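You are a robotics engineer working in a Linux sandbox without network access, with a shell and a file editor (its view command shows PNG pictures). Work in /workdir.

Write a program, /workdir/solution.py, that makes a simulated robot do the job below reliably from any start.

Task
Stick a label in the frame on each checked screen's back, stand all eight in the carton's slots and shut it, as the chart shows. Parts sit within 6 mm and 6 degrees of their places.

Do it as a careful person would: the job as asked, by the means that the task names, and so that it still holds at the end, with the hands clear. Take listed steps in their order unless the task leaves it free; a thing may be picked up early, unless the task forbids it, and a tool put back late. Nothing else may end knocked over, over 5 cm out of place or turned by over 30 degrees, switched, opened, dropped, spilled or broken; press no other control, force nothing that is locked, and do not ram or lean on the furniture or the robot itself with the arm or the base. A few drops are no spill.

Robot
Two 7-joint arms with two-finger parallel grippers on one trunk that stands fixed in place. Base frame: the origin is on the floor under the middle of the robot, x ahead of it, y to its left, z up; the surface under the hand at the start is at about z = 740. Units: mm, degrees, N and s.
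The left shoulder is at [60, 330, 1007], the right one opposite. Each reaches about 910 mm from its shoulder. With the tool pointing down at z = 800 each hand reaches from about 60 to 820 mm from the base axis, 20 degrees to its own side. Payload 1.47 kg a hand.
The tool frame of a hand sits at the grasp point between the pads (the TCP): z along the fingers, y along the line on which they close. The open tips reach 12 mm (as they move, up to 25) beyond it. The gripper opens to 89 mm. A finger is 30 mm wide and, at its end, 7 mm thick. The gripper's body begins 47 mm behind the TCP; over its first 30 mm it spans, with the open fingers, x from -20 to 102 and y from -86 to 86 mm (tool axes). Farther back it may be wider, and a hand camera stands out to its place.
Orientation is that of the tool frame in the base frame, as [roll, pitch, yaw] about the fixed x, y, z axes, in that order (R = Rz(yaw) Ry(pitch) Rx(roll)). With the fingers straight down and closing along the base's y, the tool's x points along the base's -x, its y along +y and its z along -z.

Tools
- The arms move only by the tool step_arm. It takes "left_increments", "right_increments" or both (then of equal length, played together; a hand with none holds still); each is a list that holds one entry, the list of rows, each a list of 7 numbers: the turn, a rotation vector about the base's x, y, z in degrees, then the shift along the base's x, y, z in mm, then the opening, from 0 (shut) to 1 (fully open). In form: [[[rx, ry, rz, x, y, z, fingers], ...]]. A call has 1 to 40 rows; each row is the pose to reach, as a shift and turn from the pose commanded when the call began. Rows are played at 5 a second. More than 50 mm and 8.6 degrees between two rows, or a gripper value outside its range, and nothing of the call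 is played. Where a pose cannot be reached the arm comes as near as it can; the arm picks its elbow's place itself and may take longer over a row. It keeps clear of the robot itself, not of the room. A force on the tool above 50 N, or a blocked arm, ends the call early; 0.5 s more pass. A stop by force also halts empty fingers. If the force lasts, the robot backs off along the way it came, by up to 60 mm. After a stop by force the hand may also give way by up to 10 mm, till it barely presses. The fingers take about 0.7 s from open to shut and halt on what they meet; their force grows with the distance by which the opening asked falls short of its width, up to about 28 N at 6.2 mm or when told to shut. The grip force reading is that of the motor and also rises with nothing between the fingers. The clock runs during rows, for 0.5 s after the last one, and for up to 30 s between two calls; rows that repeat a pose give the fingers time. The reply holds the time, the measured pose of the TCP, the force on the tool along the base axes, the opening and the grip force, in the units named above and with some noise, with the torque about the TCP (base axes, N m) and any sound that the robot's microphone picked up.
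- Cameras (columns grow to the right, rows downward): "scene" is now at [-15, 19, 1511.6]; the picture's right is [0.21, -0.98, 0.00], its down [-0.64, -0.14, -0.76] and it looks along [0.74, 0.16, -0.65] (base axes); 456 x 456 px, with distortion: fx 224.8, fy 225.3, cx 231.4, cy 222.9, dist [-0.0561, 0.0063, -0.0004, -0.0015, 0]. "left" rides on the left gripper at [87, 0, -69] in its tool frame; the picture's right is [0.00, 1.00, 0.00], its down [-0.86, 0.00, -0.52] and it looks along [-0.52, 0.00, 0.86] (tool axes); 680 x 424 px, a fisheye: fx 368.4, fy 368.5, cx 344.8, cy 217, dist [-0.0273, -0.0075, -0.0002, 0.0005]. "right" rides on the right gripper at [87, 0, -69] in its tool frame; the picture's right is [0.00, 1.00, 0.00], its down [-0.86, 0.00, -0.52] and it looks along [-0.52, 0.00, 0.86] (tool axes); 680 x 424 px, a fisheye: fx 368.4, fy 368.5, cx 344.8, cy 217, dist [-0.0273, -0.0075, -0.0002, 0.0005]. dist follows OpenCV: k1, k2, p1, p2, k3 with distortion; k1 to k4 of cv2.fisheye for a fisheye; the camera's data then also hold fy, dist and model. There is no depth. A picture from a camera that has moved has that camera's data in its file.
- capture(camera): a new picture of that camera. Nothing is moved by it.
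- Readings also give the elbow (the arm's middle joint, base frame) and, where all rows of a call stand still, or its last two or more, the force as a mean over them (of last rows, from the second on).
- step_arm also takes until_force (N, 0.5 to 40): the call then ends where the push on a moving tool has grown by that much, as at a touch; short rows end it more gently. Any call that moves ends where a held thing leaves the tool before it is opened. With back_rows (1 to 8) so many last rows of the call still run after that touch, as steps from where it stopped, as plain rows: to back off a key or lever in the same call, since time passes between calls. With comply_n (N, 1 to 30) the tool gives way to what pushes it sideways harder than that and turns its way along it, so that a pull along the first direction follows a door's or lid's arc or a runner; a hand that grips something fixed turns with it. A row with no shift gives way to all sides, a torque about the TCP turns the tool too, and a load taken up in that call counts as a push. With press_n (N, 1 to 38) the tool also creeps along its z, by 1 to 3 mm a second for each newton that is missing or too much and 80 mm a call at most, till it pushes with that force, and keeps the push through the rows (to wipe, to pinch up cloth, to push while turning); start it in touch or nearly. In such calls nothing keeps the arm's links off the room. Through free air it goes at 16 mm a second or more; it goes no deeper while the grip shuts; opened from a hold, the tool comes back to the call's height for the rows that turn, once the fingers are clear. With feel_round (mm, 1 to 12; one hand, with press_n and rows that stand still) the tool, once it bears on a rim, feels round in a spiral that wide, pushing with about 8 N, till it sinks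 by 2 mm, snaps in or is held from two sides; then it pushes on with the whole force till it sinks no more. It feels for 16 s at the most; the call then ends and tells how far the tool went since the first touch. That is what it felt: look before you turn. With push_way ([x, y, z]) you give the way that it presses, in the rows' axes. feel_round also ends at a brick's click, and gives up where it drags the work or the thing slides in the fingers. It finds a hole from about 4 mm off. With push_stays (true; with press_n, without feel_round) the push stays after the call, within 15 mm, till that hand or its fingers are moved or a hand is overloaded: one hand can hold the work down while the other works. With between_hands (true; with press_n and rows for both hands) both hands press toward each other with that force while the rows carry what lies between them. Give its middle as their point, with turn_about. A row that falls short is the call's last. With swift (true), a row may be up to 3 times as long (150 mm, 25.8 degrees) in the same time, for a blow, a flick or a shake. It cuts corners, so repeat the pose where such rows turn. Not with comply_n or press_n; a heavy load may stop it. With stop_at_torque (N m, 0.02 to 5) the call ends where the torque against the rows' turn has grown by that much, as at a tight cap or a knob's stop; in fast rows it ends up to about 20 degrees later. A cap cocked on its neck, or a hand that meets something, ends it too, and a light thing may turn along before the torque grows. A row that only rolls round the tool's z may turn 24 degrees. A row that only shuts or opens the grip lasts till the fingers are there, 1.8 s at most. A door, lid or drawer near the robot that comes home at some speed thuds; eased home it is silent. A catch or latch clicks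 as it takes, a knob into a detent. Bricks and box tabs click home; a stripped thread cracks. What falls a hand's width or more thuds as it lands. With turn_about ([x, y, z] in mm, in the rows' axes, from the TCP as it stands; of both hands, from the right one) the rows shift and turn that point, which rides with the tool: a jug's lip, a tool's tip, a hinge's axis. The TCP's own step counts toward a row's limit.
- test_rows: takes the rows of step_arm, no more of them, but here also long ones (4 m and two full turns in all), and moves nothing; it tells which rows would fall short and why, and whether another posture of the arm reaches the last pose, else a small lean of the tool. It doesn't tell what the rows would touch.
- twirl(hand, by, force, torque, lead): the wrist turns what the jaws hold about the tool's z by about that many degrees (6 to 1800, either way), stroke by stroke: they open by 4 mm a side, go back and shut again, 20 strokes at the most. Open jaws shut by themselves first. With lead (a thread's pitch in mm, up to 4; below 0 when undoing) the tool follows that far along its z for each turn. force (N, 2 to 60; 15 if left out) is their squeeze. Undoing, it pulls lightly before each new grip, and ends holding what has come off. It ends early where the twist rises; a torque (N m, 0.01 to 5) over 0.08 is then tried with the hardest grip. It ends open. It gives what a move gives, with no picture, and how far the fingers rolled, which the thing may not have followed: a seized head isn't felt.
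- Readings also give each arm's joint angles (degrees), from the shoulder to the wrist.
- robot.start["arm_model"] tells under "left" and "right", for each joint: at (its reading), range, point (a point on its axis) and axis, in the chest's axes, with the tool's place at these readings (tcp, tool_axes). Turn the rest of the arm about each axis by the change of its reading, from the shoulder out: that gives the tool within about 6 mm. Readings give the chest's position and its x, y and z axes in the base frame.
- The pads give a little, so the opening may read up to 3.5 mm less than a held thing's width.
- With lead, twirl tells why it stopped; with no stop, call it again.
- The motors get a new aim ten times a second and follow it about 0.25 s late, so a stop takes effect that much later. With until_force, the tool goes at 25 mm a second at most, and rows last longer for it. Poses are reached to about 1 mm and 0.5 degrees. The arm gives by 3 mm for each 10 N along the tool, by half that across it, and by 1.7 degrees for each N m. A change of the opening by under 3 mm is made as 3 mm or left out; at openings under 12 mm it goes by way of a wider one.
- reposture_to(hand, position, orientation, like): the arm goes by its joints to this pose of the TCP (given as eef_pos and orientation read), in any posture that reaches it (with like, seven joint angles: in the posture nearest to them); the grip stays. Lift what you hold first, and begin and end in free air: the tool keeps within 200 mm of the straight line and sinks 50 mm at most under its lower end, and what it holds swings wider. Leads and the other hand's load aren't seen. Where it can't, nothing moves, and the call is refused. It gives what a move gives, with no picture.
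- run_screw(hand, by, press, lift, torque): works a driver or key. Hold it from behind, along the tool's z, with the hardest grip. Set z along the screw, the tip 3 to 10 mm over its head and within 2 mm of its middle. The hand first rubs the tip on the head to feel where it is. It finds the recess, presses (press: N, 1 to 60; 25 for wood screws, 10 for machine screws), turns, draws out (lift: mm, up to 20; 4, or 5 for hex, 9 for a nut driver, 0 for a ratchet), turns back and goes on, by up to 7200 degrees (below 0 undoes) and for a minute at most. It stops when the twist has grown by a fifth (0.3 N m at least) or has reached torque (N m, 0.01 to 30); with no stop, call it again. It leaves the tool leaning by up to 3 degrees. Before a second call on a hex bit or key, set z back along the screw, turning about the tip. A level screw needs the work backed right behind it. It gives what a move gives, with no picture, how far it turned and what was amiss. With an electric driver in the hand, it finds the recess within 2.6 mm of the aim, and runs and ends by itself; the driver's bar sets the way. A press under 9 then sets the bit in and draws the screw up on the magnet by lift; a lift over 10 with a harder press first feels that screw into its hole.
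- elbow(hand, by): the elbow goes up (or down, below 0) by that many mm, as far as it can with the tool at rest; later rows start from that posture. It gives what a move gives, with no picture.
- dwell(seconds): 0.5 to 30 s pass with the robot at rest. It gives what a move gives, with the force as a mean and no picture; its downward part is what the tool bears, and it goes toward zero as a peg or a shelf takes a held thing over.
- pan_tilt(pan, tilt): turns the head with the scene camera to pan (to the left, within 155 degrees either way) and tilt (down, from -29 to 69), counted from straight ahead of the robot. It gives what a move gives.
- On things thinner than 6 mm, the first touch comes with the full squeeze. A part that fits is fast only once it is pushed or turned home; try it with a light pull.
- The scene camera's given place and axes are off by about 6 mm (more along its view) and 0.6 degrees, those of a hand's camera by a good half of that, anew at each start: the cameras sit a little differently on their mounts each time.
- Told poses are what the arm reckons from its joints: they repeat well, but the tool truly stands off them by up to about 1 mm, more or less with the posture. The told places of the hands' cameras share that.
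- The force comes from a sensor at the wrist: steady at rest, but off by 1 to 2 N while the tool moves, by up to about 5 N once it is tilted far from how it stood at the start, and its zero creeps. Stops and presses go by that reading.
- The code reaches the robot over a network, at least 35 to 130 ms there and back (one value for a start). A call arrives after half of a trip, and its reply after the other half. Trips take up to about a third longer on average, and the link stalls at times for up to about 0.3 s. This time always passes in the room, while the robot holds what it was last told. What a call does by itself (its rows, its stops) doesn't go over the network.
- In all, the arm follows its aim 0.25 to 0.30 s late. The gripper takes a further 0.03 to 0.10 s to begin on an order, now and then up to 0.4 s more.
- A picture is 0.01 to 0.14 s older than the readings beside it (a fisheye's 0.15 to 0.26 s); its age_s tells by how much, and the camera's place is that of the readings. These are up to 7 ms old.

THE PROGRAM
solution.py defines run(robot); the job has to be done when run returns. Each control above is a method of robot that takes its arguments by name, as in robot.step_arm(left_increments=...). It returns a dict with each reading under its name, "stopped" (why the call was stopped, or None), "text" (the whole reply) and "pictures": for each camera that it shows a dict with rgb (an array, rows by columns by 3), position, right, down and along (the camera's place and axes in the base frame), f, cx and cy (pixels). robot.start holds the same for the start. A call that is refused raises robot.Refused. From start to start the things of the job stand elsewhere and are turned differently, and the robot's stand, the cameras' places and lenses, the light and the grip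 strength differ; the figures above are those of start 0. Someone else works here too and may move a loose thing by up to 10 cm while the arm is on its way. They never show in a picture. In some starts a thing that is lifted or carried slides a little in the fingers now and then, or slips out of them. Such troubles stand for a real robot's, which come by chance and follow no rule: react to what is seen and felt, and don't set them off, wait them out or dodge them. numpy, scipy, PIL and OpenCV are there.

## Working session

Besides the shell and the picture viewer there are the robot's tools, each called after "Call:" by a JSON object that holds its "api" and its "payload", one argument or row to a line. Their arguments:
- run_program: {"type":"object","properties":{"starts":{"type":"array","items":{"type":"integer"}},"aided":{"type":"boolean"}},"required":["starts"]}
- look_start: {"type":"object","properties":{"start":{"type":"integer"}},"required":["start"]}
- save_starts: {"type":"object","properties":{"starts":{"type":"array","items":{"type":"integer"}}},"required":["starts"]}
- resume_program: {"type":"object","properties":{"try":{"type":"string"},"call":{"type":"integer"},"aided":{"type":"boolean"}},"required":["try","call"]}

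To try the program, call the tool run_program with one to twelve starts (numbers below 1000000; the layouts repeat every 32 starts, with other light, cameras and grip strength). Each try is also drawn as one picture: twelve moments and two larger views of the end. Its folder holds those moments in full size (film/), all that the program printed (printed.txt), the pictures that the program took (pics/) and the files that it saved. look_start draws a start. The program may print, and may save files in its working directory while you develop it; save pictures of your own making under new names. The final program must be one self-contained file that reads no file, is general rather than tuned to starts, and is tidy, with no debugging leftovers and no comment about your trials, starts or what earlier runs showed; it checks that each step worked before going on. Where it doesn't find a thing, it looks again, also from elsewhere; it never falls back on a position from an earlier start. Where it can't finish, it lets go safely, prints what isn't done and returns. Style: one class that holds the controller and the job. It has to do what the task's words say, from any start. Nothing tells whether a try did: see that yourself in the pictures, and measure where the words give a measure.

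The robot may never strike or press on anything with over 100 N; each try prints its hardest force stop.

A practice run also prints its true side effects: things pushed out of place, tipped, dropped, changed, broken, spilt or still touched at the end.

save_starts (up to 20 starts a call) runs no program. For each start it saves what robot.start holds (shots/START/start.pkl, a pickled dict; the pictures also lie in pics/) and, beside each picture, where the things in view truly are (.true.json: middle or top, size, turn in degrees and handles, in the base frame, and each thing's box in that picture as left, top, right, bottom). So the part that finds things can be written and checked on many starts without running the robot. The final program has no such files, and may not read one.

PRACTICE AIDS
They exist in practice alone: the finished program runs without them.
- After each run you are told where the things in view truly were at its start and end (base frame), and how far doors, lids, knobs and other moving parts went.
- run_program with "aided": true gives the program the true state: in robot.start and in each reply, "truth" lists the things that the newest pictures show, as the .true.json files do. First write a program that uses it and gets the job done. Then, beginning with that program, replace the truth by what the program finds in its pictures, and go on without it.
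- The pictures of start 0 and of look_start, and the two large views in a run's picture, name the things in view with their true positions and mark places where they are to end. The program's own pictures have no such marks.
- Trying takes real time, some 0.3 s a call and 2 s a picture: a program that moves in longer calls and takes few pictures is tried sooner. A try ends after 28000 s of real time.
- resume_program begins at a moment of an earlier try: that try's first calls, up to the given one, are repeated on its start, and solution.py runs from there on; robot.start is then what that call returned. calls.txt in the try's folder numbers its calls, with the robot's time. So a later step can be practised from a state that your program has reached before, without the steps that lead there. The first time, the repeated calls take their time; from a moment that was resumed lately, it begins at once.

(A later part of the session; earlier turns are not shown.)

```bash
cd /workdir/dev; ls; wc -l vis.py job.py dbg.py; cat mk2.sh; cat job.py
```

```text
base.py
bun.py
cam.py
clo.py
crop.py
dbg.py
e1.py
e10.py
e11.py
e12.py
e13.py
e14.py
e15.py
e16.py
e17.py
e2.py
e3.py
e4.py
e5.py
e6.py
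e7.py
e8.py
e9.py
hts.py
job.py
job_v1.py
job_v2.py
job_v3.py
k1.py
k2.py
k3.py
k4.py
k5.py
k6.py
k7.py
k8.py
kin.py
kinb.py
mk.sh
mk2.sh
p1.py
p2.py
show.py
v1.py
view.py
vis.py
vt.py
x1.py
x10.py
x11.py
x12.py
x2.py
x3.py
x4.py
x5.py
x6.py
x7.py
x8.py
x9.py
  190 vis.py
  724 job.py
  106 dbg.py
 1020 total
#!/bin/bash
cd /workdir/dev; cat vis.py job.py "$@" > ../solution.py; python3 -c "import ast;ast.parse(open('../solution.py').read())"


def axes_of(z, x):
    """Orientation with the given z axis and its x axis as near as can be to x."""
    z = vec(*z) / np.linalg.norm(z)
    x = vec(*x) - z * (vec(*x) @ z)
    x /= np.linalg.norm(x)
    return np.column_stack([x, np.cross(z, x), z])


def yaw_of(m):
    return np.degrees(np.arctan2(m[1, 0], m[0, 0]))


def flat(m):
    """The part of a transform that lies in its xy plane."""
    return pose((m[0, 3], m[1, 3], 0), turn(Z, yaw_of(m)))


def distance(a, b):
    """How far two poses are apart, in mm and in degrees."""
    return np.linalg.norm((a - b)[:3, 3]), np.linalg.norm(turn_between(a[:3, :3], b[:3, :3]))


def grid(xs, ys, zs):
    return np.stack(np.meshgrid(xs, ys, zs, indexing='ij'), -1).astype(float)


def tint(cam, one, other):
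    """How much one colour outweighs another in a picture, from -1 to 1."""
    a, b = channel(cam, one), channel(cam, other)
    return (a - b) / (a + b + 10)


def pitched(deg):
    """Tool pointing ahead and deg degrees down, fingers one above the other, camera on the left."""
    return axes_of((cos(deg), 0, -sin(deg)), Y)


def finger_model(width):
    """Outline of the wide open fingers as the hand's own camera sees them (tool frame)."""
    parts = []
    for s in (1, -1):
        inner, outer = s * width / 2, s * (width / 2 + 7.5)
        parts += [edge((15, inner + 2.2 * s, 12), (15, outer - 0.8 * s, 12), Z, 0.4),
                  edge((15, outer, 11), (15, outer, 2), s * Y, 0.8),
                  edge((12, inner, 12), (-12, inner, 12), -s * Y),
                  edge((-15, inner, 9), (-15, inner, -18), -s * Y, 2.5)]
    return np.concatenate(parts)


def carton_model():
    """Tops of the teeth between the slots, and the inner edges of the rim."""
    teeth = [moved(rectangle(15 * k, 60 * s, 2, 10, step=3, trim=0.8), pose((0, 0, -39)))
             for k in range(-3, 4) for s in (1, -1)]
    sides = [edge((-60, 85.4 * s, -2), (60, 85.4 * s, -2), s * Y, 3) for s in (1, -1)]
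    return np.concatenate(teeth + sides + [edge((-69, -75, -2), (-69, 80, -2), -X)])


# The robot.
HANDS = ('left', 'right')
WIDE = 88.8                             # full opening
TIP = 22.8                              # shut fingertips beyond the TCP
LEFT_SHOULDER = vec(60, 330, 1007)
DOWN = axes_of(-Z, -X)
DOWN_ACROSS = axes_of(-Z, -Y)           # fingers closing along x, camera on the right
POSTURE_RACK = (10, 10, -10, 120, 0, 60, -95)
POSTURE_DISPENSER = (95, -65, -70, 150, -110, 60, 0)
POSTURE_LABELLING = (130, -45, -70, 140, -90, 65, 10)
LABELLING_AT = pose((430, -68, 930))    # where a screen is held, back up, between the hands

# The bench. Where to search for each fixture, from the middle of the blue mat.
BENCH_HEIGHT = 740
RACK_NEAR, DISPENSER_NEAR, CARTON_NEAR = (98, 280, 43), (75, -290, 75.5), (144, 0, 84)
COUNT = 8
RACK_PITCH, LABEL_PITCH, SLOT_PITCH = 30, 32, 15
SEAT = -43                              # middle of a seated screen, from the carton's hinges
HOVER = 90                              # height above its seat from which a screen is lowered
FRONT_WALL, FLAP_HINGE, LID_HINGE = -67.5, 87, vec(68, 0, 1)

# A screen's frame lies in the middle of its back: x away from the notch, y to its top edge.
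STANDING = pose((-1.5, 0, 0), axes_of(-X, -Y))
FRAME = pose((0, 8.2, 0))
GRIP_ALONG, GRIP_DEPTH = 40, 13
HALF_WAY = LABELLING_AT @ pose((20, 220, 25), turn(Z, 45) @ STANDING[:3, :3])
# A label's frame lies in its middle: x along its length, z out of its print.
LABEL_DEPTH = 6.8
LABEL_CREEP = vec(1, 1, 0)              # a label moves on as it is laid flat
LABEL_IN_HAND = pose((0, 0, TIP - LABEL_DEPTH + 20), axes_of(Y, Z))

RED, GREEN, BLUE, ALL = (1, 0, 0), (0, 1, 0), (0, 0, 1), (1, 1, 1)
MAT = rectangle(0, 0, 49, 159, step=12, trim=20)
LABEL = rectangle(0, 0, 20, 11)
LABEL_ROW = np.concatenate([moved(LABEL[::2], pose((0, LABEL_PITCH * (k - 3.5), 0))) for k in range(COUNT)])
PRINT = np.stack(np.meshgrid(np.arange(-6, 19.1, 0.5), np.arange(-10, 10.1), [0]), -1)[:, :, 0]
PLATE = rectangle(0, 0, 77.5, 34, step=3)
SCREEN = np.concatenate([PLATE, rectangle(19, -16, 47, 6, -1, 4), rectangle(0, 8.2, 21.5, 12.7),
                         rectangle(0, 8.2, 22.7, 13.9, -1)])
PLATE_TOP = np.concatenate([edge((-74, 34, 0), (74, 34, 0), -Y, 4), edge((77.5, 32, 0), (77.5, 5, 0), -X),
                            edge((-77.5, 32, 0), (-77.5, 8, 0), X)])
SCREEN_TOP = np.concatenate([PLATE_TOP, edge((-74, 37.5, -3), (74, 37.5, -3), Y, 4)])
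RACK_ROW = np.concatenate([moved(SCREEN_TOP[SCREEN_TOP[:, 0, 1] > 18][::2],
                                 pose((RACK_PITCH * (k - 3.5), 0, 0)) @ STANDING) for k in range(COUNT)])
CARTON = carton_model()


class Packer:
    """Labels the screens, stands them in the carton and shuts it."""

    def __init__(self, robot):
        self.robot = robot
        self.state = robot.start
        self.aim = {hand: self.tool(hand) for hand in HANDS}
        self.opening = {hand: WIDE for hand in HANDS}
        self.mount = {hand: np.eye(4) for hand in HANDS}    # corrections of the cameras' places
        self.mat = self.rack = self.dispenser = self.carton = None
        self.held = None                                    # the held screen in the left tool's frame
        self.as_gripped = None                              # the same, at the moment it was taken
        self.screen_home = None                             # where that screen stood in the rack
        self.label_home = None                              # where the held label lay on the dispenser
        self.label_print = None
        self.creeps = [LABEL_CREEP]                         # how far labels came to lie from the aim
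        self.grip_errors = [vec(0, 0, 0)]
        self.crooked = []
        self.labelled = self.packed = 0
        self.folded = self.shut = False

    # ------------------------------------------------------------------ readings and motion

    def tool(self, hand):
        axes = Rotation.from_euler('xyz', self.state[hand + '_orientation'], degrees=True).as_matrix()
        return pose(self.state[hand + '_eef_pos'], axes)

    def width(self, hand):
        return self.state[hand + '_width']

    def force(self, hand):
        return vec(*self.state.get(hand + '_mean force', self.state[hand + '_wrist_force']))

    def lost(self):
        """What has gone from a hand that should hold it, or None."""
        if self.held is not None and self.width('left') < 1.5:
            self.held = None
            return 'the screen slipped out of the fingers'
        if self.label_home is not None and self.width('right') < 0.15:
            self.label_home = None
            return 'the label slipped out of the fingers'
        return None

    def look(self, camera):
        """A new picture, with the corrected pose of its camera."""
        cam = dict(self.robot.capture(camera=camera)['pictures'][camera])
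        cam['pose'] = pose(cam['position'], np.column_stack([cam['right'], cam['down'], cam['along']]))
        if camera in HANDS:
            tool = self.tool(camera)
            cam['pose'] = tool @ self.mount[camera] @ inv(tool) @ cam['pose']
        return cam

    def rows(self, hand, way, mm, deg):
        """(pose, opening) rows along a way of poses, openings and (pose, opening) pairs."""
        rows, here, opening = [], self.aim[hand], self.opening[hand]
        for stop in way:
            goal, opening = stop if isinstance(stop, tuple) else (stop, opening) if np.ndim(stop) else (here, stop)
            shift, swing = goal[:3, 3] - here[:3, 3], turn_between(here[:3, :3], goal[:3, :3])
            n = max(1, int(np.ceil(max(np.linalg.norm(shift) / mm, np.linalg.norm(swing) / deg))))
            rows += [(pose(here[:3, 3] + shift * k / n, turn(swing, k / n) @ here[:3, :3]), opening)
                     for k in range(1, n + 1)]
            here = goal
        return rows

    def play(self, plan, options):
        """One call of step_arm, with each hand's rows. Returns why it was stopped, or None."""
        calls = {}
        for hand, rows in plan.items():
            origin = self.aim[hand]
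            calls[hand + '_increments'] = [[
                [*turn_between(origin[:3, :3], m[:3, :3]).tolist(), *(m - origin)[:3, 3].tolist(), gap / WIDE]
                for m, gap in rows]]
        self.state = self.robot.step_arm(**calls, **options)
        stopped = self.state['stopped']
        for hand, rows in plan.items():
            self.aim[hand], self.opening[hand] = rows[-1]
            shift, swing = distance(self.aim[hand], self.tool(hand))
            if shift > 8 or swing > 4:
                stopped = stopped or f'the {hand} arm fell short'
        if stopped:
            self.aim.update({hand: self.tool(hand) for hand in plan})
        return stopped

    def move(self, left=(), right=(), mm=40, deg=8, rest=0, exact=False, **options):
        """Send the hands along their ways. Returns why they were stopped, or None.

        With exact, the way starts from the measured pose, which takes out the arm's standing error.
        """
        ways = {hand: way for hand, way in zip(HANDS, (left, right)) if len(way)}
        if exact:
            self.aim.update({hand: self.tool(hand) for hand in ways})
        plan = {hand: self.rows(hand, way, mm, deg) for hand, way in ways.items()}
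        length = max(map(len, plan.values())) + rest
        plan = {hand: rows + rows[-1:] * (length - len(rows)) for hand, rows in plan.items()}
        for _ in range(8):
            stopped = self.play({hand: rows[:40] for hand, rows in plan.items()}, options)
            lost = self.lost()
            if lost or (stopped and 'left the tool' not in stopped):
                return lost or stopped
            if stopped:
                # The fingers still hold their load: go on from where the hands stand.
                done = int(np.argmin(sum(vec(*(sum(distance(m, self.aim[hand])) for m, _ in rows[:40]))
                                         for hand, rows in plan.items())))
                plan = {hand: self.rows(hand, rows[done:done + 1], mm, deg) + rows[done + 1:]
                        for hand, rows in plan.items()}
                length = max(map(len, plan.values()))
                plan = {hand: rows + rows[-1:] * (length - len(rows)) for hand, rows in plan.items()}
            elif length <= 40:
                return None
            else:
                plan, length = {hand: rows[40:] for hand, rows in plan.items()}, length - 40
        return stopped

    def go(self, **ways):
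        """A move through free air, which has to arrive."""
        stopped = self.move(**ways)
        if stopped:
            raise RuntimeError(stopped)

    def raise_hand(self, hand, by, mm=15):
        self.go(**{hand: [pose(by * Z) @ self.aim[hand]]}, mm=mm)

    def reposture(self, hand, goal, like):
        """Take a hand to a pose by its joints, in the posture nearest to like."""
        angles = Rotation.from_matrix(goal[:3, :3]).as_euler('xyz', degrees=True)
        for _ in range(8):
            try:
                self.state = self.robot.reposture_to(hand=hand, position=goal[:3, 3].tolist(),
                                                     orientation=angles.tolist(), like=list(like))
            except self.robot.Refused:
                stopped = f'the {hand} arm finds no way'
                self.go(**{hand: [pose((goal - self.aim[hand])[:3, 3] / 2 + 30 * Z) @ self.aim[hand]]})
                continue
            self.aim[hand] = self.tool(hand)
            stopped = self.lost() or self.state['stopped']
            if not stopped and distance(goal, self.aim[hand])[0] < 8:
                return
            if 'left the tool' not in str(stopped):
                break
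        raise RuntimeError(stopped or f'the {hand} arm fell short')

    def push(self, hand, way, force, most, step=1.5):
        """From rest in free air, push on along way till that force or most mm. Returns the force reached."""
        free, start = self.force(hand) @ way, self.aim[hand]
        depth = load = 0
        while depth < most and load < 0.85 * force:
            depth = min(most, depth + np.clip((force - load) / 3, 0.5, step))
            self.go(**{hand: [pose(depth * way) @ start]}, mm=2, rest=3)
            load = free - self.force(hand) @ way
        return load

    # ------------------------------------------------------------------ finding the fixtures

    @staticmethod
    def mat_in(cam, near, span, step, yaws):
        """The pose of the blue mat in a picture, or None."""
        red, blue = channel(cam, RED), channel(cam, BLUE)
        image = 255 * blue / (red + blue + 10)
        mat, on_edge = fit([(cam, image)], MAT, search(cam, image, MAT, near, span, step, yaws), (10, 10, 0, 0, 0, 4))
        return mat if share(on_edge) > 0.55 else None

    def find_mat(self):
        """Find the blue mat on the bench, which tells where to look for all else."""
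        for camera, head in (('scene', None), ('left', None), ('right', None),
                             ('scene', (0, 50)), ('scene', (35, 45)), ('scene', (-35, 45))):
            if head:
                self.robot.pan_tilt(pan=head[0], tilt=head[1])
            self.mat = self.mat_in(self.look(camera), pose((450, 0, BENCH_HEIGHT)), (240, 400, 0), 8, range(-30, 31, 5))
            if self.mat is not None:
                return
        raise RuntimeError('the blue mat is not to be seen')

    def survey(self, hand, near, model, colours):
        """Set a hand's camera right by its own fingers, then find a row of things with it."""
        inward = -np.sign(near[1])
        for view, span in (((-110, 60 * inward, 240), 12), ((-130, 100 * inward, 270), 12), ((-80, 0, 240), 60)):
            self.go(**{hand: [(self.mat @ pose(near) @ pose(view, DOWN), WIDE)]}, rest=2)
            self.mount[hand] = np.eye(4)
            cam, tool, fingers = self.look(hand), self.tool(hand), finger_model(self.width(hand))
            image = channel(cam)
            seen, on_edge = fit([(cam, image)], fingers, search(cam, image, fingers, tool, (10, 8, 12)),
                                (4, 4, 4, 0.4, 0.4, 0.4))
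            if share(on_edge) < 0.8:
                continue
            self.mount[hand] = inv(seen) @ tool
            cam['pose'] = tool @ inv(seen) @ cam['pose']
            mat = self.mat_in(cam, self.mat, (30, 30, 0), 2, (-2, 0, 2))
< truncated lines 360-492 >
... again."""
        self.go(left=[pose((0, 0, HOVER + 30)) @ self.screen_home @ inv(self.held)])
        for aside in (0, 1, -1, 2, -2):
            if self.lower_screen(self.screen_home @ pose((0, 0, aside)), 1):
                self.raise_hand('left', 60)
                return
        raise RuntimeError('the screen does not go back into the rack')

    # ------------------------------------------------------------------ labelling

    def present(self, via):
        """Bring the screen, back up, under the right hand."""
        self.reposture('right', LABELLING_AT @ pose((-10, 8, 105), pitched(45)), POSTURE_LABELLING)
        self.go(left=[m @ inv(self.held) for m in (*via, pose((0, 50, 0)) @ LABELLING_AT, LABELLING_AT)])

    def face_off(self, shift=(0, 0, 0)):
        """Put the right hand where each hand's camera sees what the other holds."""
        self.go(right=[self.aim['left'] @ pose(vec(-15, 85, 38) + shift, axes_of(-Y, -Z))], rest=2)

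    def park_right(self):
        self.go(right=[pose((LABELLING_AT[0, 3], min(-200, self.carton[1, 3] - 280), 1020), pitched(90))])

    def inspect_screen(self):
        """Measure the held screen with the right camera. Returns the picture and the screen's pose."""
        for shift, span, yaw in (((0, 0, 0), 14, 16), ((10, 15, 5), 24, 30), ((-10, 30, 15), 24, 44)):
            self.face_off(shift)
            cam = self.look('right')
            image = channel(cam, BLUE)
            screen = self.tool('left') @ self.held
            seen = search(cam, image, SCREEN, screen, (span, span, 0), 1, range(-yaw, yaw + 1, 2))
            seen, on_edge = fit([(cam, image)], SCREEN, seen, (5, 5, 1.5, 1, 1, 3), 3)
            if share(on_edge) > 0.5:
                self.held = self.held @ flat(inv(screen) @ seen)
                return cam, seen
        raise RuntimeError('the held screen is not to be seen')

    def slide(self):
        """How far the screen has slid and turned at the fingertips since it was taken."""
        tips = pose((0, 0, TIP))
        return distance(inv(self.held) @ tips, inv(self.as_gripped) @ tips)

    def secure_screen(self, k):
        """Measure the presented screen; one that has slid goes back to the rack and is taken anew."""
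        for _ in range(4):
            _, screen = self.inspect_screen()
            shift, swing = self.slide()
            if shift < 4.5 and swing < 8:
                return screen
            self.park_right()
            self.go(left=[m @ inv(self.held) for m in (pose((0, 50, 0)) @ LABELLING_AT, HALF_WAY)])
            self.return_screen()
            self.pick_screen(k)
            self.present([HALF_WAY])
        raise RuntimeError('the screen keeps sliding in the fingers')

    def inspect_label(self):
        """Measure the held label with the left camera. Returns its offset from the usual grip."""
        for shift, span, yaw in ((None, 7, 18), ((0, 10, 5), 10, 36), ((10, 0, -5), 10, 36)):
            if shift:
                self.face_off(shift)
            usual = self.tool('right') @ LABEL_IN_HAND
            seen, score = match(self.look('left'), PRINT, self.label_print, usual, span, yaw)
            if score > 0.6:
                return inv(usual) @ seen
        raise RuntimeError('the held label is not to be seen')

    def lay_label(self, place, offset):
        """Set the label's far end down, open, swing the near end down after it and press it on.

        The glue keeps the near end on the lower finger. It comes off when the fingers open
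        further while the upper one bears on the label.
        """
        depth = LABEL_DEPTH - offset[0, 3]
        askew = LABEL_IN_HAND @ pose((offset[0, 3], 0, 0)) @ inv(offset) @ inv(LABEL_IN_HAND)

        def at(pitch, gap, slope, z=0):
            axes = pitched(pitch)
            near_end = vec(20 - 40 * cos(slope), 0, 40 * sin(slope) + z)
            return place @ pose(near_end + (depth - TIP - 0.4) * axes[:, 2] + gap / 2 * axes[:, 1], axes) @ askew, gap

        self.go(right=[at(45, 0, 45, z=12)], mm=20, rest=1)
        self.go(right=[at(45, 0, 45, z=0.3)], mm=4, rest=1, exact=True)
        self.label_home = None
        self.go(right=[24], rest=1)
        slope = np.degrees(np.arctan2(depth, 24)) + 5
        self.go(right=[at(45, 24, max(slope, 31)), at(60, 24, slope + 3), at(75, 24, slope)], mm=3, deg=5)
        for force in (3.2, 3.2, 4, 5):
            self.go(right=[at(90, 24, slope)], mm=3, deg=5, rest=3)
            load = self.push('right', place[:3, :3] @ vec(-0.25, 0, -1), force, 40 * sin(slope) - depth - 2.3)
            self.go(right=[32], rest=1)
            self.raise_hand('right', 3, mm=1)
            if load < 1.2:
                break
        self.press_label(place @ pose(-15.5 * X))

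    def press_label(self, place):
        """Press with both fingertips, a little apart, on either side of a place."""
        self.go(right=[(place @ pose((0, 0, TIP + 5), pitched(90)), 14)], mm=5, rest=3)
        if self.push('right', -Z, 5.5, 14) < 4:
            raise RuntimeError('the label could not be pressed on')
        self.raise_hand('right', 8, mm=0.8)

    def stick_label(self, k):
        """Stick the held label into the frame on the presented screen, and see where it lies."""
        screen = self.secure_screen(k)
        offset = self.inspect_label()
        self.grip_errors.append(self.grip_error() + offset[:3, 3])
        creep = np.median(self.creeps, 0)
        self.lay_label(screen @ FRAME @ pose(-creep), offset)
        self.press_label(screen @ FRAME @ pose((-2, -1, 0)))
        for _ in range(2):
            cam, screen = self.inspect_screen()
            label, score = match(cam, PRINT, self.label_print, screen @ FRAME, 16, 18)
            if score > 0.6:
                break
        else:
            raise RuntimeError('the label is not on the screen')
        shift, swing = distance(screen @ FRAME, label)
        if shift > 6 or swing > 6:
            self.crooked.append(k + 1)
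        else:
            self.creeps.append(creep + (inv(screen @ FRAME) @ label)[:3, 3])

    # ------------------------------------------------------------------ packing

    def stow_screen(self, k):
        """Stand the presented screen in the k-th slot from the back."""
        carry = pose(((LABELLING_AT[0, 3] + self.carton[0, 3]) / 2 - 30, self.carton[1, 3] / 2 + 50, 1010), DOWN_ACROSS)
        for attempt, aside in enumerate((0, 0, 2.5, -2.5, 0)):
            if attempt:
                self.go(left=[carry])
                self.present([])
            if attempt or self.slide()[0] > 4.5:
                self.secure_screen(k)
            shift, swing = distance(self.held, self.as_gripped)
            if shift < 3 and swing < 1.5:
                self.held = pose((self.as_gripped - self.held)[:3, 3] / 2) @ self.held
            self.park_right()
            self.go(left=[carry])
            self.find_carton(k)
            seat = self.slot(k) @ pose((aside, 0, 0))
            tips = apply(inv(self.carton) @ seat @ inv(self.held), [(15, 0, TIP), (-15, 0, TIP)])
            if self.lower_screen(seat, max(3, (-2 if k == 0 else -12) - tips[:, 2].min())):
                break
        else:
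            raise RuntimeError('the screen does not go into its slot')
        if not self.is_seated(k):
            raise RuntimeError('the screen is not seated in its slot')

    def is_seated(self, k):
        """Whether the top of a screen shows where it stands when it is home in the k-th slot."""
        play = grid(np.arange(-5, 5.1, 0.5), [0], np.arange(-4, 4.1, 0.5)).reshape(-1, 3)
        cam = self.find_carton(k + 1)
        for view in (None, (-115, 10, 130), (-95, 40, 150)):
            if view:
                self.go(left=[self.carton @ pose(view, DOWN_ACROSS)], rest=2)
                cam = self.look('left')
            if scan(cam, channel(cam), PLATE_TOP, self.slot(k), play, 3).max() > 0.8:
                return True
        return False

    # ------------------------------------------------------------------ shutting the carton

    def fingertip(self, at, axes):
        """The tool pose that puts the shut fingertips at a point of the carton's frame."""
        return self.carton @ pose(vec(*at) - TIP * axes[:, 2], axes)

    def flap_is_in(self, hand, side):
        """Whether plain card, seen from above, hides the grey ends of the screens."""
        cam = self.look(hand)
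        warmth = tint(cam, RED, BLUE)
        ends, middle = (np.nanmedian(sample(warmth, project(cam, apply(self.carton, grid(range(-30, 31, 3), ys, [12])))))
                        for ys in (side * np.arange(70, 81), side * np.arange(20, 41, 2)))
        return ends - middle > 0.08

    def fold_flaps(self):
        """Sweep both dust flaps in and flat, so that they stay leaning over the screens."""
        def way(side, points):
            axes = axes_of((0.35, -0.4 * side, -0.85), -X)
            return [(self.fingertip((-40, side * (FLAP_HINGE + y), z), axes), 0) for y, z in points]

        def both(points, **options):
            self.go(left=way(1, points), right=way(-1, points), **options)

        sweep = [(30, 14), (15, 22)] + [(6.3 - 33 * cos(a), 4 + 33 * sin(a)) for a in (90, 75, 60, 45, 30, 15, 5)]
        views = {hand: [self.carton @ pose((-50, 115 * side, 130), DOWN)] for hand, side in zip(HANDS, (1, -1))}
        self.go(left=[(self.mat @ pose((40, 170, 260), DOWN), 0)], right=[(self.mat @ pose((40, -170, 260), DOWN), 0)])
        for low in (12, 4, 4):
            both([(55, 120)])
            both([(55, low)], mm=25)
            both(sweep, mm=8, rest=2, exact=True)
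            both([(0, 70), (40, 110)], mm=25)
            self.go(**views, rest=2)
            if self.flap_is_in('left', 1) and self.flap_is_in('right', -1):
                return
        raise RuntimeError('a dust flap does not stay folded in')

    def lid_hook(self, angle, y=62):
        """The left tool behind the lid, reaching in from the side, when the lid stands at that angle."""
        high = np.clip((angle - 30) / 130, 0, 1)
        azimuth, pitch, radius = 20 * high - 90, 50 - 35 * high, 90 - 15 * high
        axes = axes_of((cos(azimuth) * cos(pitch), sin(azimuth) * cos(pitch), -sin(pitch)), Z)
        return self.fingertip(LID_HINGE + vec(-radius * cos(angle), y, radius * sin(angle)), axes)

    def lid_hold(self, angle):
        """The left tool on top of the nearly shut lid, holding it at that angle."""
        height = 12.6 + 100 * sin(angle) / cos(angle)
        return self.fingertip(LID_HINGE + vec(-100, 62, height), axes_of((0, -cos(50), -sin(50)), Z))

    def tuck_pusher(self, x, z):
        """The right tool with the upper corner of its fingertips x behind the carton's front wall."""
        return self.fingertip(vec(FRONT_WALL + x, -45, z) - 6.3 * pitched(45)[:, 1], pitched(45))

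    def lid_is_shut(self):
        """Whether, seen from the front, the printed lid meets the printed wall with no tuck or gap between."""
        self.go(right=[self.tuck_pusher(-45, 45)], rest=2)
        cam = self.look('right')
        front = grid([FRONT_WALL - 1.5], range(0, 61, 2), np.arange(-24, 14, 0.5))
        redness = np.nanmedian(sample(tint(cam, RED, GREEN), project(cam, apply(self.carton, front))), (0, 1))
        return np.sum(redness < 0.55 * redness.max()) * 0.5 < 8.5

    def shut_lid(self):
        """Bring the lid down with the left hand, while the right pushes its tuck behind the front wall."""
        self.go(right=[self.carton @ pose((-200, -120, 150), pitched(90)), self.tuck_pusher(-110, 90)])
        behind = self.lid_hook(160, 130)
        self.go(left=[self.carton @ pose((0, 220, 140), turn(Z, 90) @ DOWN), pose((0, 0, 70)) @ behind, behind])
        self.go(left=[self.lid_hook(160)], mm=20)
        self.go(left=[self.lid_hook(angle) for angle in range(155, 25, -5)] + [self.lid_hold(20)], mm=15)
        for angle in (10, 11.5, 9, 10):
            self.go(left=[self.lid_hold(angle + 2)], right=[self.tuck_pusher(-35, 40), self.tuck_pusher(-25, 9)],
                    mm=20, rest=1)
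            self.go(left=[self.lid_hold(angle)], right=[self.tuck_pusher(-4, 9)], mm=5, rest=3, exact=True)
            self.push('right', self.carton[:3, 0], 3.2, 14, 1)
            self.go(left=[self.lid_hold(6)], mm=1, rest=1)
            self.go(right=[self.tuck_pusher(-20, 12)], mm=5)
            self.go(left=[self.lid_hold(2)], mm=2, rest=3)
            self.push('left', -Z, 9, 14)
            self.go(left=[self.lid_hold(25)], mm=10, rest=3)
            if self.lid_is_shut():
                return
        raise RuntimeError('the lid does not stay shut')

    # ------------------------------------------------------------------ the whole job

    def do_job(self):
        self.find_mat()
        self.rack = self.survey('left', RACK_NEAR, RACK_ROW, ALL)
        self.carton = self.mat @ pose(CARTON_NEAR)
        self.dispenser = self.survey('right', DISPENSER_NEAR, LABEL_ROW, BLUE)
        self.go(left=[16], right=[24])
        for k in range(COUNT):
            self.pick_label(k)
            self.pick_screen(k)
            self.present([HALF_WAY])
            self.stick_label(k)
            self.labelled += 1
            self.stow_screen(k)
            self.packed += 1
        self.fold_flaps()
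        self.folded = True
        self.shut_lid()
        self.shut = True

    def lift_hands(self):
        """Take both hands up and away from each other, clear of the work."""
        for hand, side in (('right', -1), ('left', 1)):
            here = self.tool(hand)
            self.move(**{hand: [pose((-30, 40 * side, np.clip(1000 - here[2, 3], 0, 120))) @ here]}, mm=25, exact=True)

    def let_go(self):
        """Put back what the hands still hold."""
        for load, put_back in ((self.label_home, self.return_label), (self.held, self.return_screen)):
            if load is not None:
                try:
                    put_back()
                except (RuntimeError, self.robot.Refused) as trouble:
                    print(f'Could not put back what a hand holds: {trouble}.')

    def report(self):
        undone = [f'{COUNT - self.labelled} screens have no label'] * (self.labelled < COUNT)
        undone += [f'the label on screen {k} is off its frame' for k in self.crooked]
        undone += [f'{COUNT - self.packed} screens are not in their slots'] * (self.packed < COUNT)
        undone += ['the dust flaps are not folded in'] * (not self.folded)
        undone += ['the lid is not shut'] * (not self.shut)
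        print(f"Not done: {'; '.join(undone)}." if undone else 'All eight screens are labelled and packed, '
                                                               'and the carton is shut.')

    def work(self):
        try:
            self.do_job()
        except (RuntimeError, self.robot.Refused) as trouble:
            print(f'Stopped: {trouble}.')
        self.lift_hands()
        self.let_go()
        self.report()


def run(robot):
    Packer(robot).work()
```

```bash
cd /workdir/dev; sed -n 270,425p job.py
```

```text
        for camera, head in (('scene', None), ('left', None), ('right', None),
                             ('scene', (0, 50)), ('scene', (35, 45)), ('scene', (-35, 45))):
            if head:
                self.robot.pan_tilt(pan=head[0], tilt=head[1])
            self.mat = self.mat_in(self.look(camera), pose((450, 0, BENCH_HEIGHT)), (240, 400, 0), 8, range(-30, 31, 5))
            if self.mat is not None:
                return
        raise RuntimeError('the blue mat is not to be seen')

    def survey(self, hand, near, model, colours):
        """Set a hand's camera right by its own fingers, then find a row of things with it."""
        inward = -np.sign(near[1])
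        for view, span in (((-110, 60 * inward, 240), 12), ((-130, 100 * inward, 270), 12), ((-80, 0, 240), 60)):
            self.go(**{hand: [(self.mat @ pose(near) @ pose(view, DOWN), WIDE)]}, rest=2)
            self.mount[hand] = np.eye(4)
            cam, tool, fingers = self.look(hand), self.tool(hand), finger_model(self.width(hand))
            image = channel(cam)
            seen, on_edge = fit([(cam, image)], fingers, search(cam, image, fingers, tool, (10, 8, 12)),
                                (4, 4, 4, 0.4, 0.4, 0.4))
            if share(on_edge) < 0.8:
                continue
            self.mount[hand] = inv(seen) @ tool
            cam['pose'] = tool @ inv(seen) @ cam['pose']
            mat = self.mat_in(cam, self.mat, (30, 30, 0), 2, (-2, 0, 2))
            if mat is not None:
                self.mat = mat
            image = channel(cam, colours)
            row = search(cam, image, model, self.mat @ pose(near), (span, span, 0), 1.5, range(-4, 5, 2))
            row, on_edge = fit([(cam, image)], model, row, (5, 5, 0, 0, 0, 2))
            if share(on_edge) > 0.5:
                return row
        raise RuntimeError(f'the {hand} hand does not find its stock')

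    def find_carton(self, filled):
        """Measure the carton afresh with the left camera; so many slots, from the back, hold screens."""
        height = 140 if self.held is None else 140 + 120 * abs(self.held[2, 0])
        model = CARTON[(CARTON[:, 0, 2] > -10) | (CARTON[:, 0, 0] < SLOT_PITCH * (4.5 - filled))]
        for view, span in (((-80, 10, height), 6), ((-60, 30, height + 20), 30), ((-90, 40, height + 70), 110)):
            self.go(left=[self.carton @ pose(view, DOWN_ACROSS)], rest=2)
            cam = self.look('left')
            image = channel(cam)
            carton = search(cam, image, model, self.carton, (span, span, 0), 1 + span // 40, (-2, 0, 2))
            carton, on_edge = fit([(cam, image)], model, carton, (5, 5, 0, 0, 0, 2), 3)
            if share(on_edge) > 0.5:
                self.carton = carton
                return cam
        raise RuntimeError('the carton is not to be seen')

    # ------------------------------------------------------------------ taking and putting back

    @staticmethod
    def scoop(label, x, z):
        """The right tool, x ahead of and z above the free end of a label on the dispenser."""
        return label @ pose((x - 20, 0, z), pitched(45))

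    def label_grip(self, label):
        """The right tool that takes a label levered up about its far end."""
        reach = 40 + TIP - LABEL_DEPTH
        return self.scoop(label, 40 - reach * cos(45), reach * sin(45))

    def grip_error(self):
        """How far labels have sat from the usual grip, which the next scoop allows for."""
        return np.clip(np.median(self.grip_errors, 0), -3, 3)

    def pick_label(self, k):
        """Take a label by the end that overhangs the dispenser, scooping from below."""
        near = self.dispenser @ pose((0, LABEL_PITCH * (k - 3.5), 0))
        self.reposture('right', self.scoop(near, 0, 130), POSTURE_DISPENSER)
        for height in (60, 60, 80, 105):
            self.go(right=[(self.scoop(near, -13, height), 24)], rest=2, exact=True)
            cam = self.look('right')
            image = channel(cam, BLUE)
            label = search(cam, image, LABEL, near, (12, 12, 0), 1, range(-12, 13, 4))
            label, on_edge = fit([(cam, image)], LABEL, label, (5, 5, 0, 0, 0, 5))
            if share(on_edge) < 0.7:
                continue
            self.label_print = pattern(cam, apply(label, PRINT))
            aim = label @ pose(self.grip_error())
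            self.go(right=[self.scoop(aim, -13, 50), self.scoop(aim, -13, 18.3)], mm=10, rest=1)
            self.go(right=[self.scoop(aim, -2.5, 18.3), self.label_grip(aim)], mm=4, rest=1, exact=True)
            self.go(right=[0], rest=1)
            self.label_home = aim
            stopped = self.lost() or self.move(right=[self.scoop(aim, 0, 130)], mm=15)
            if not stopped:
                return
            if self.label_home is not None:
                raise RuntimeError(stopped)
        raise RuntimeError('a label could not be taken')

    def return_label(self):
        """Lay the held label on the dispenser again, far enough in to stay there."""
        self.reposture('right', self.scoop(self.label_home, 0, 130), POSTURE_DISPENSER)
        self.lay_label(self.label_home @ pose(14 * X), np.eye(4))
        self.raise_hand('right', 100)

    def slot(self, k):
        """A screen's pose in the k-th slot from the back."""
        return self.carton @ pose((SLOT_PITCH * (3.5 - k), 0, SEAT)) @ STANDING

    @staticmethod
    def screen_grip(slot):
        """The left tool in a screen's frame, leaning as far as the arm needs to reach the slot."""
        for lean in range(0, 50, 5):
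            axes = axes_of(-Y, X) @ turn(Y, lean)
            grip = pose(vec(GRIP_ALONG, 37.5 - GRIP_DEPTH, -1.5) - TIP * axes[:, 2], axes)
            tool = pose((0, 0, HOVER)) @ slot @ grip
            arm = tool[:3, 3] - LEFT_SHOULDER
            along = arm @ tool[:3, 2]
            if np.hypot(along - 247, np.linalg.norm(arm - along * tool[:3, 2]) - 76) < 630:
                break
        return grip

    def pick_screen(self, k):
        """Take the k-th screen from the front out of the rack, by its top edge."""
        place = self.rack @ pose((RACK_PITCH * (k - 3.5), 0, 0))
        grip = self.screen_grip(self.slot(k))
        self.reposture('left', self.rack @ pose((-40, 0, 217), DOWN_ACROSS), POSTURE_RACK)
        for view in ((-65, -10, 100), (-65, -10, 100), (-45, 0, 115), (-85, 0, 115), (-65, -10, 100)):
            self.go(left=[(place @ pose(view, DOWN_ACROSS), 16)], rest=2, exact=True)
            cam = self.look('left')
            image = channel(cam)
            screen = search(cam, image, SCREEN_TOP, place @ STANDING, (10, 0, 10))
            screen, on_edge = fit([(cam, image)], SCREEN_TOP, screen, (5, 0, 5, 1, 2, 0.3), 3)
            if share(on_edge) < 0.5:
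                continue
            hold = screen @ grip
            self.go(left=[pose((0, 0, 45)) @ hold, pose((0, 0, 25)) @ hold], mm=25, rest=1)
            if self.move(left=[hold], mm=5, exact=True, until_force=5):
                self.go(left=[pose((0, 0, 60)) @ hold], mm=15)
                continue
            self.go(left=[0], rest=1)
            self.held = self.as_gripped = inv(grip) @ flat(grip @ inv(self.tool('left')) @ screen)
            self.screen_home = self.tool('left') @ self.held
            stopped = self.lost() or self.move(left=[pose((0, 0, 100)) @ hold], mm=15)
            if not stopped:
                return
            if self.held is not None:
                raise RuntimeError(stopped)
            self.go(left=[pose((0, 0, 100)) @ hold], mm=15)
        raise RuntimeError('a screen could not be taken')

    def lower_screen(self, seat, short):
        """Lower the held screen to short mm above a seat and let go. False if it meets something on the way."""
        tool = seat @ inv(self.held)
        self.go(left=[pose((0, 0, HOVER)) @ tool], rest=1)
        self.go(left=[pose((0, 0, HOVER - 2)) @ tool], exact=True)
        self.move(left=[pose((0, 0, short)) @ tool], mm=5, until_force=3.5)
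        if self.held is not None and self.tool('left')[2, 3] - tool[2, 3] > short + 12:
            self.go(left=[pose((0, 0, HOVER + 10)) @ tool], mm=15)
            return False
        self.held = None
        self.go(left=[9], rest=2)
        self.raise_hand('left', 45)
        return True

    def return_screen(self):
```

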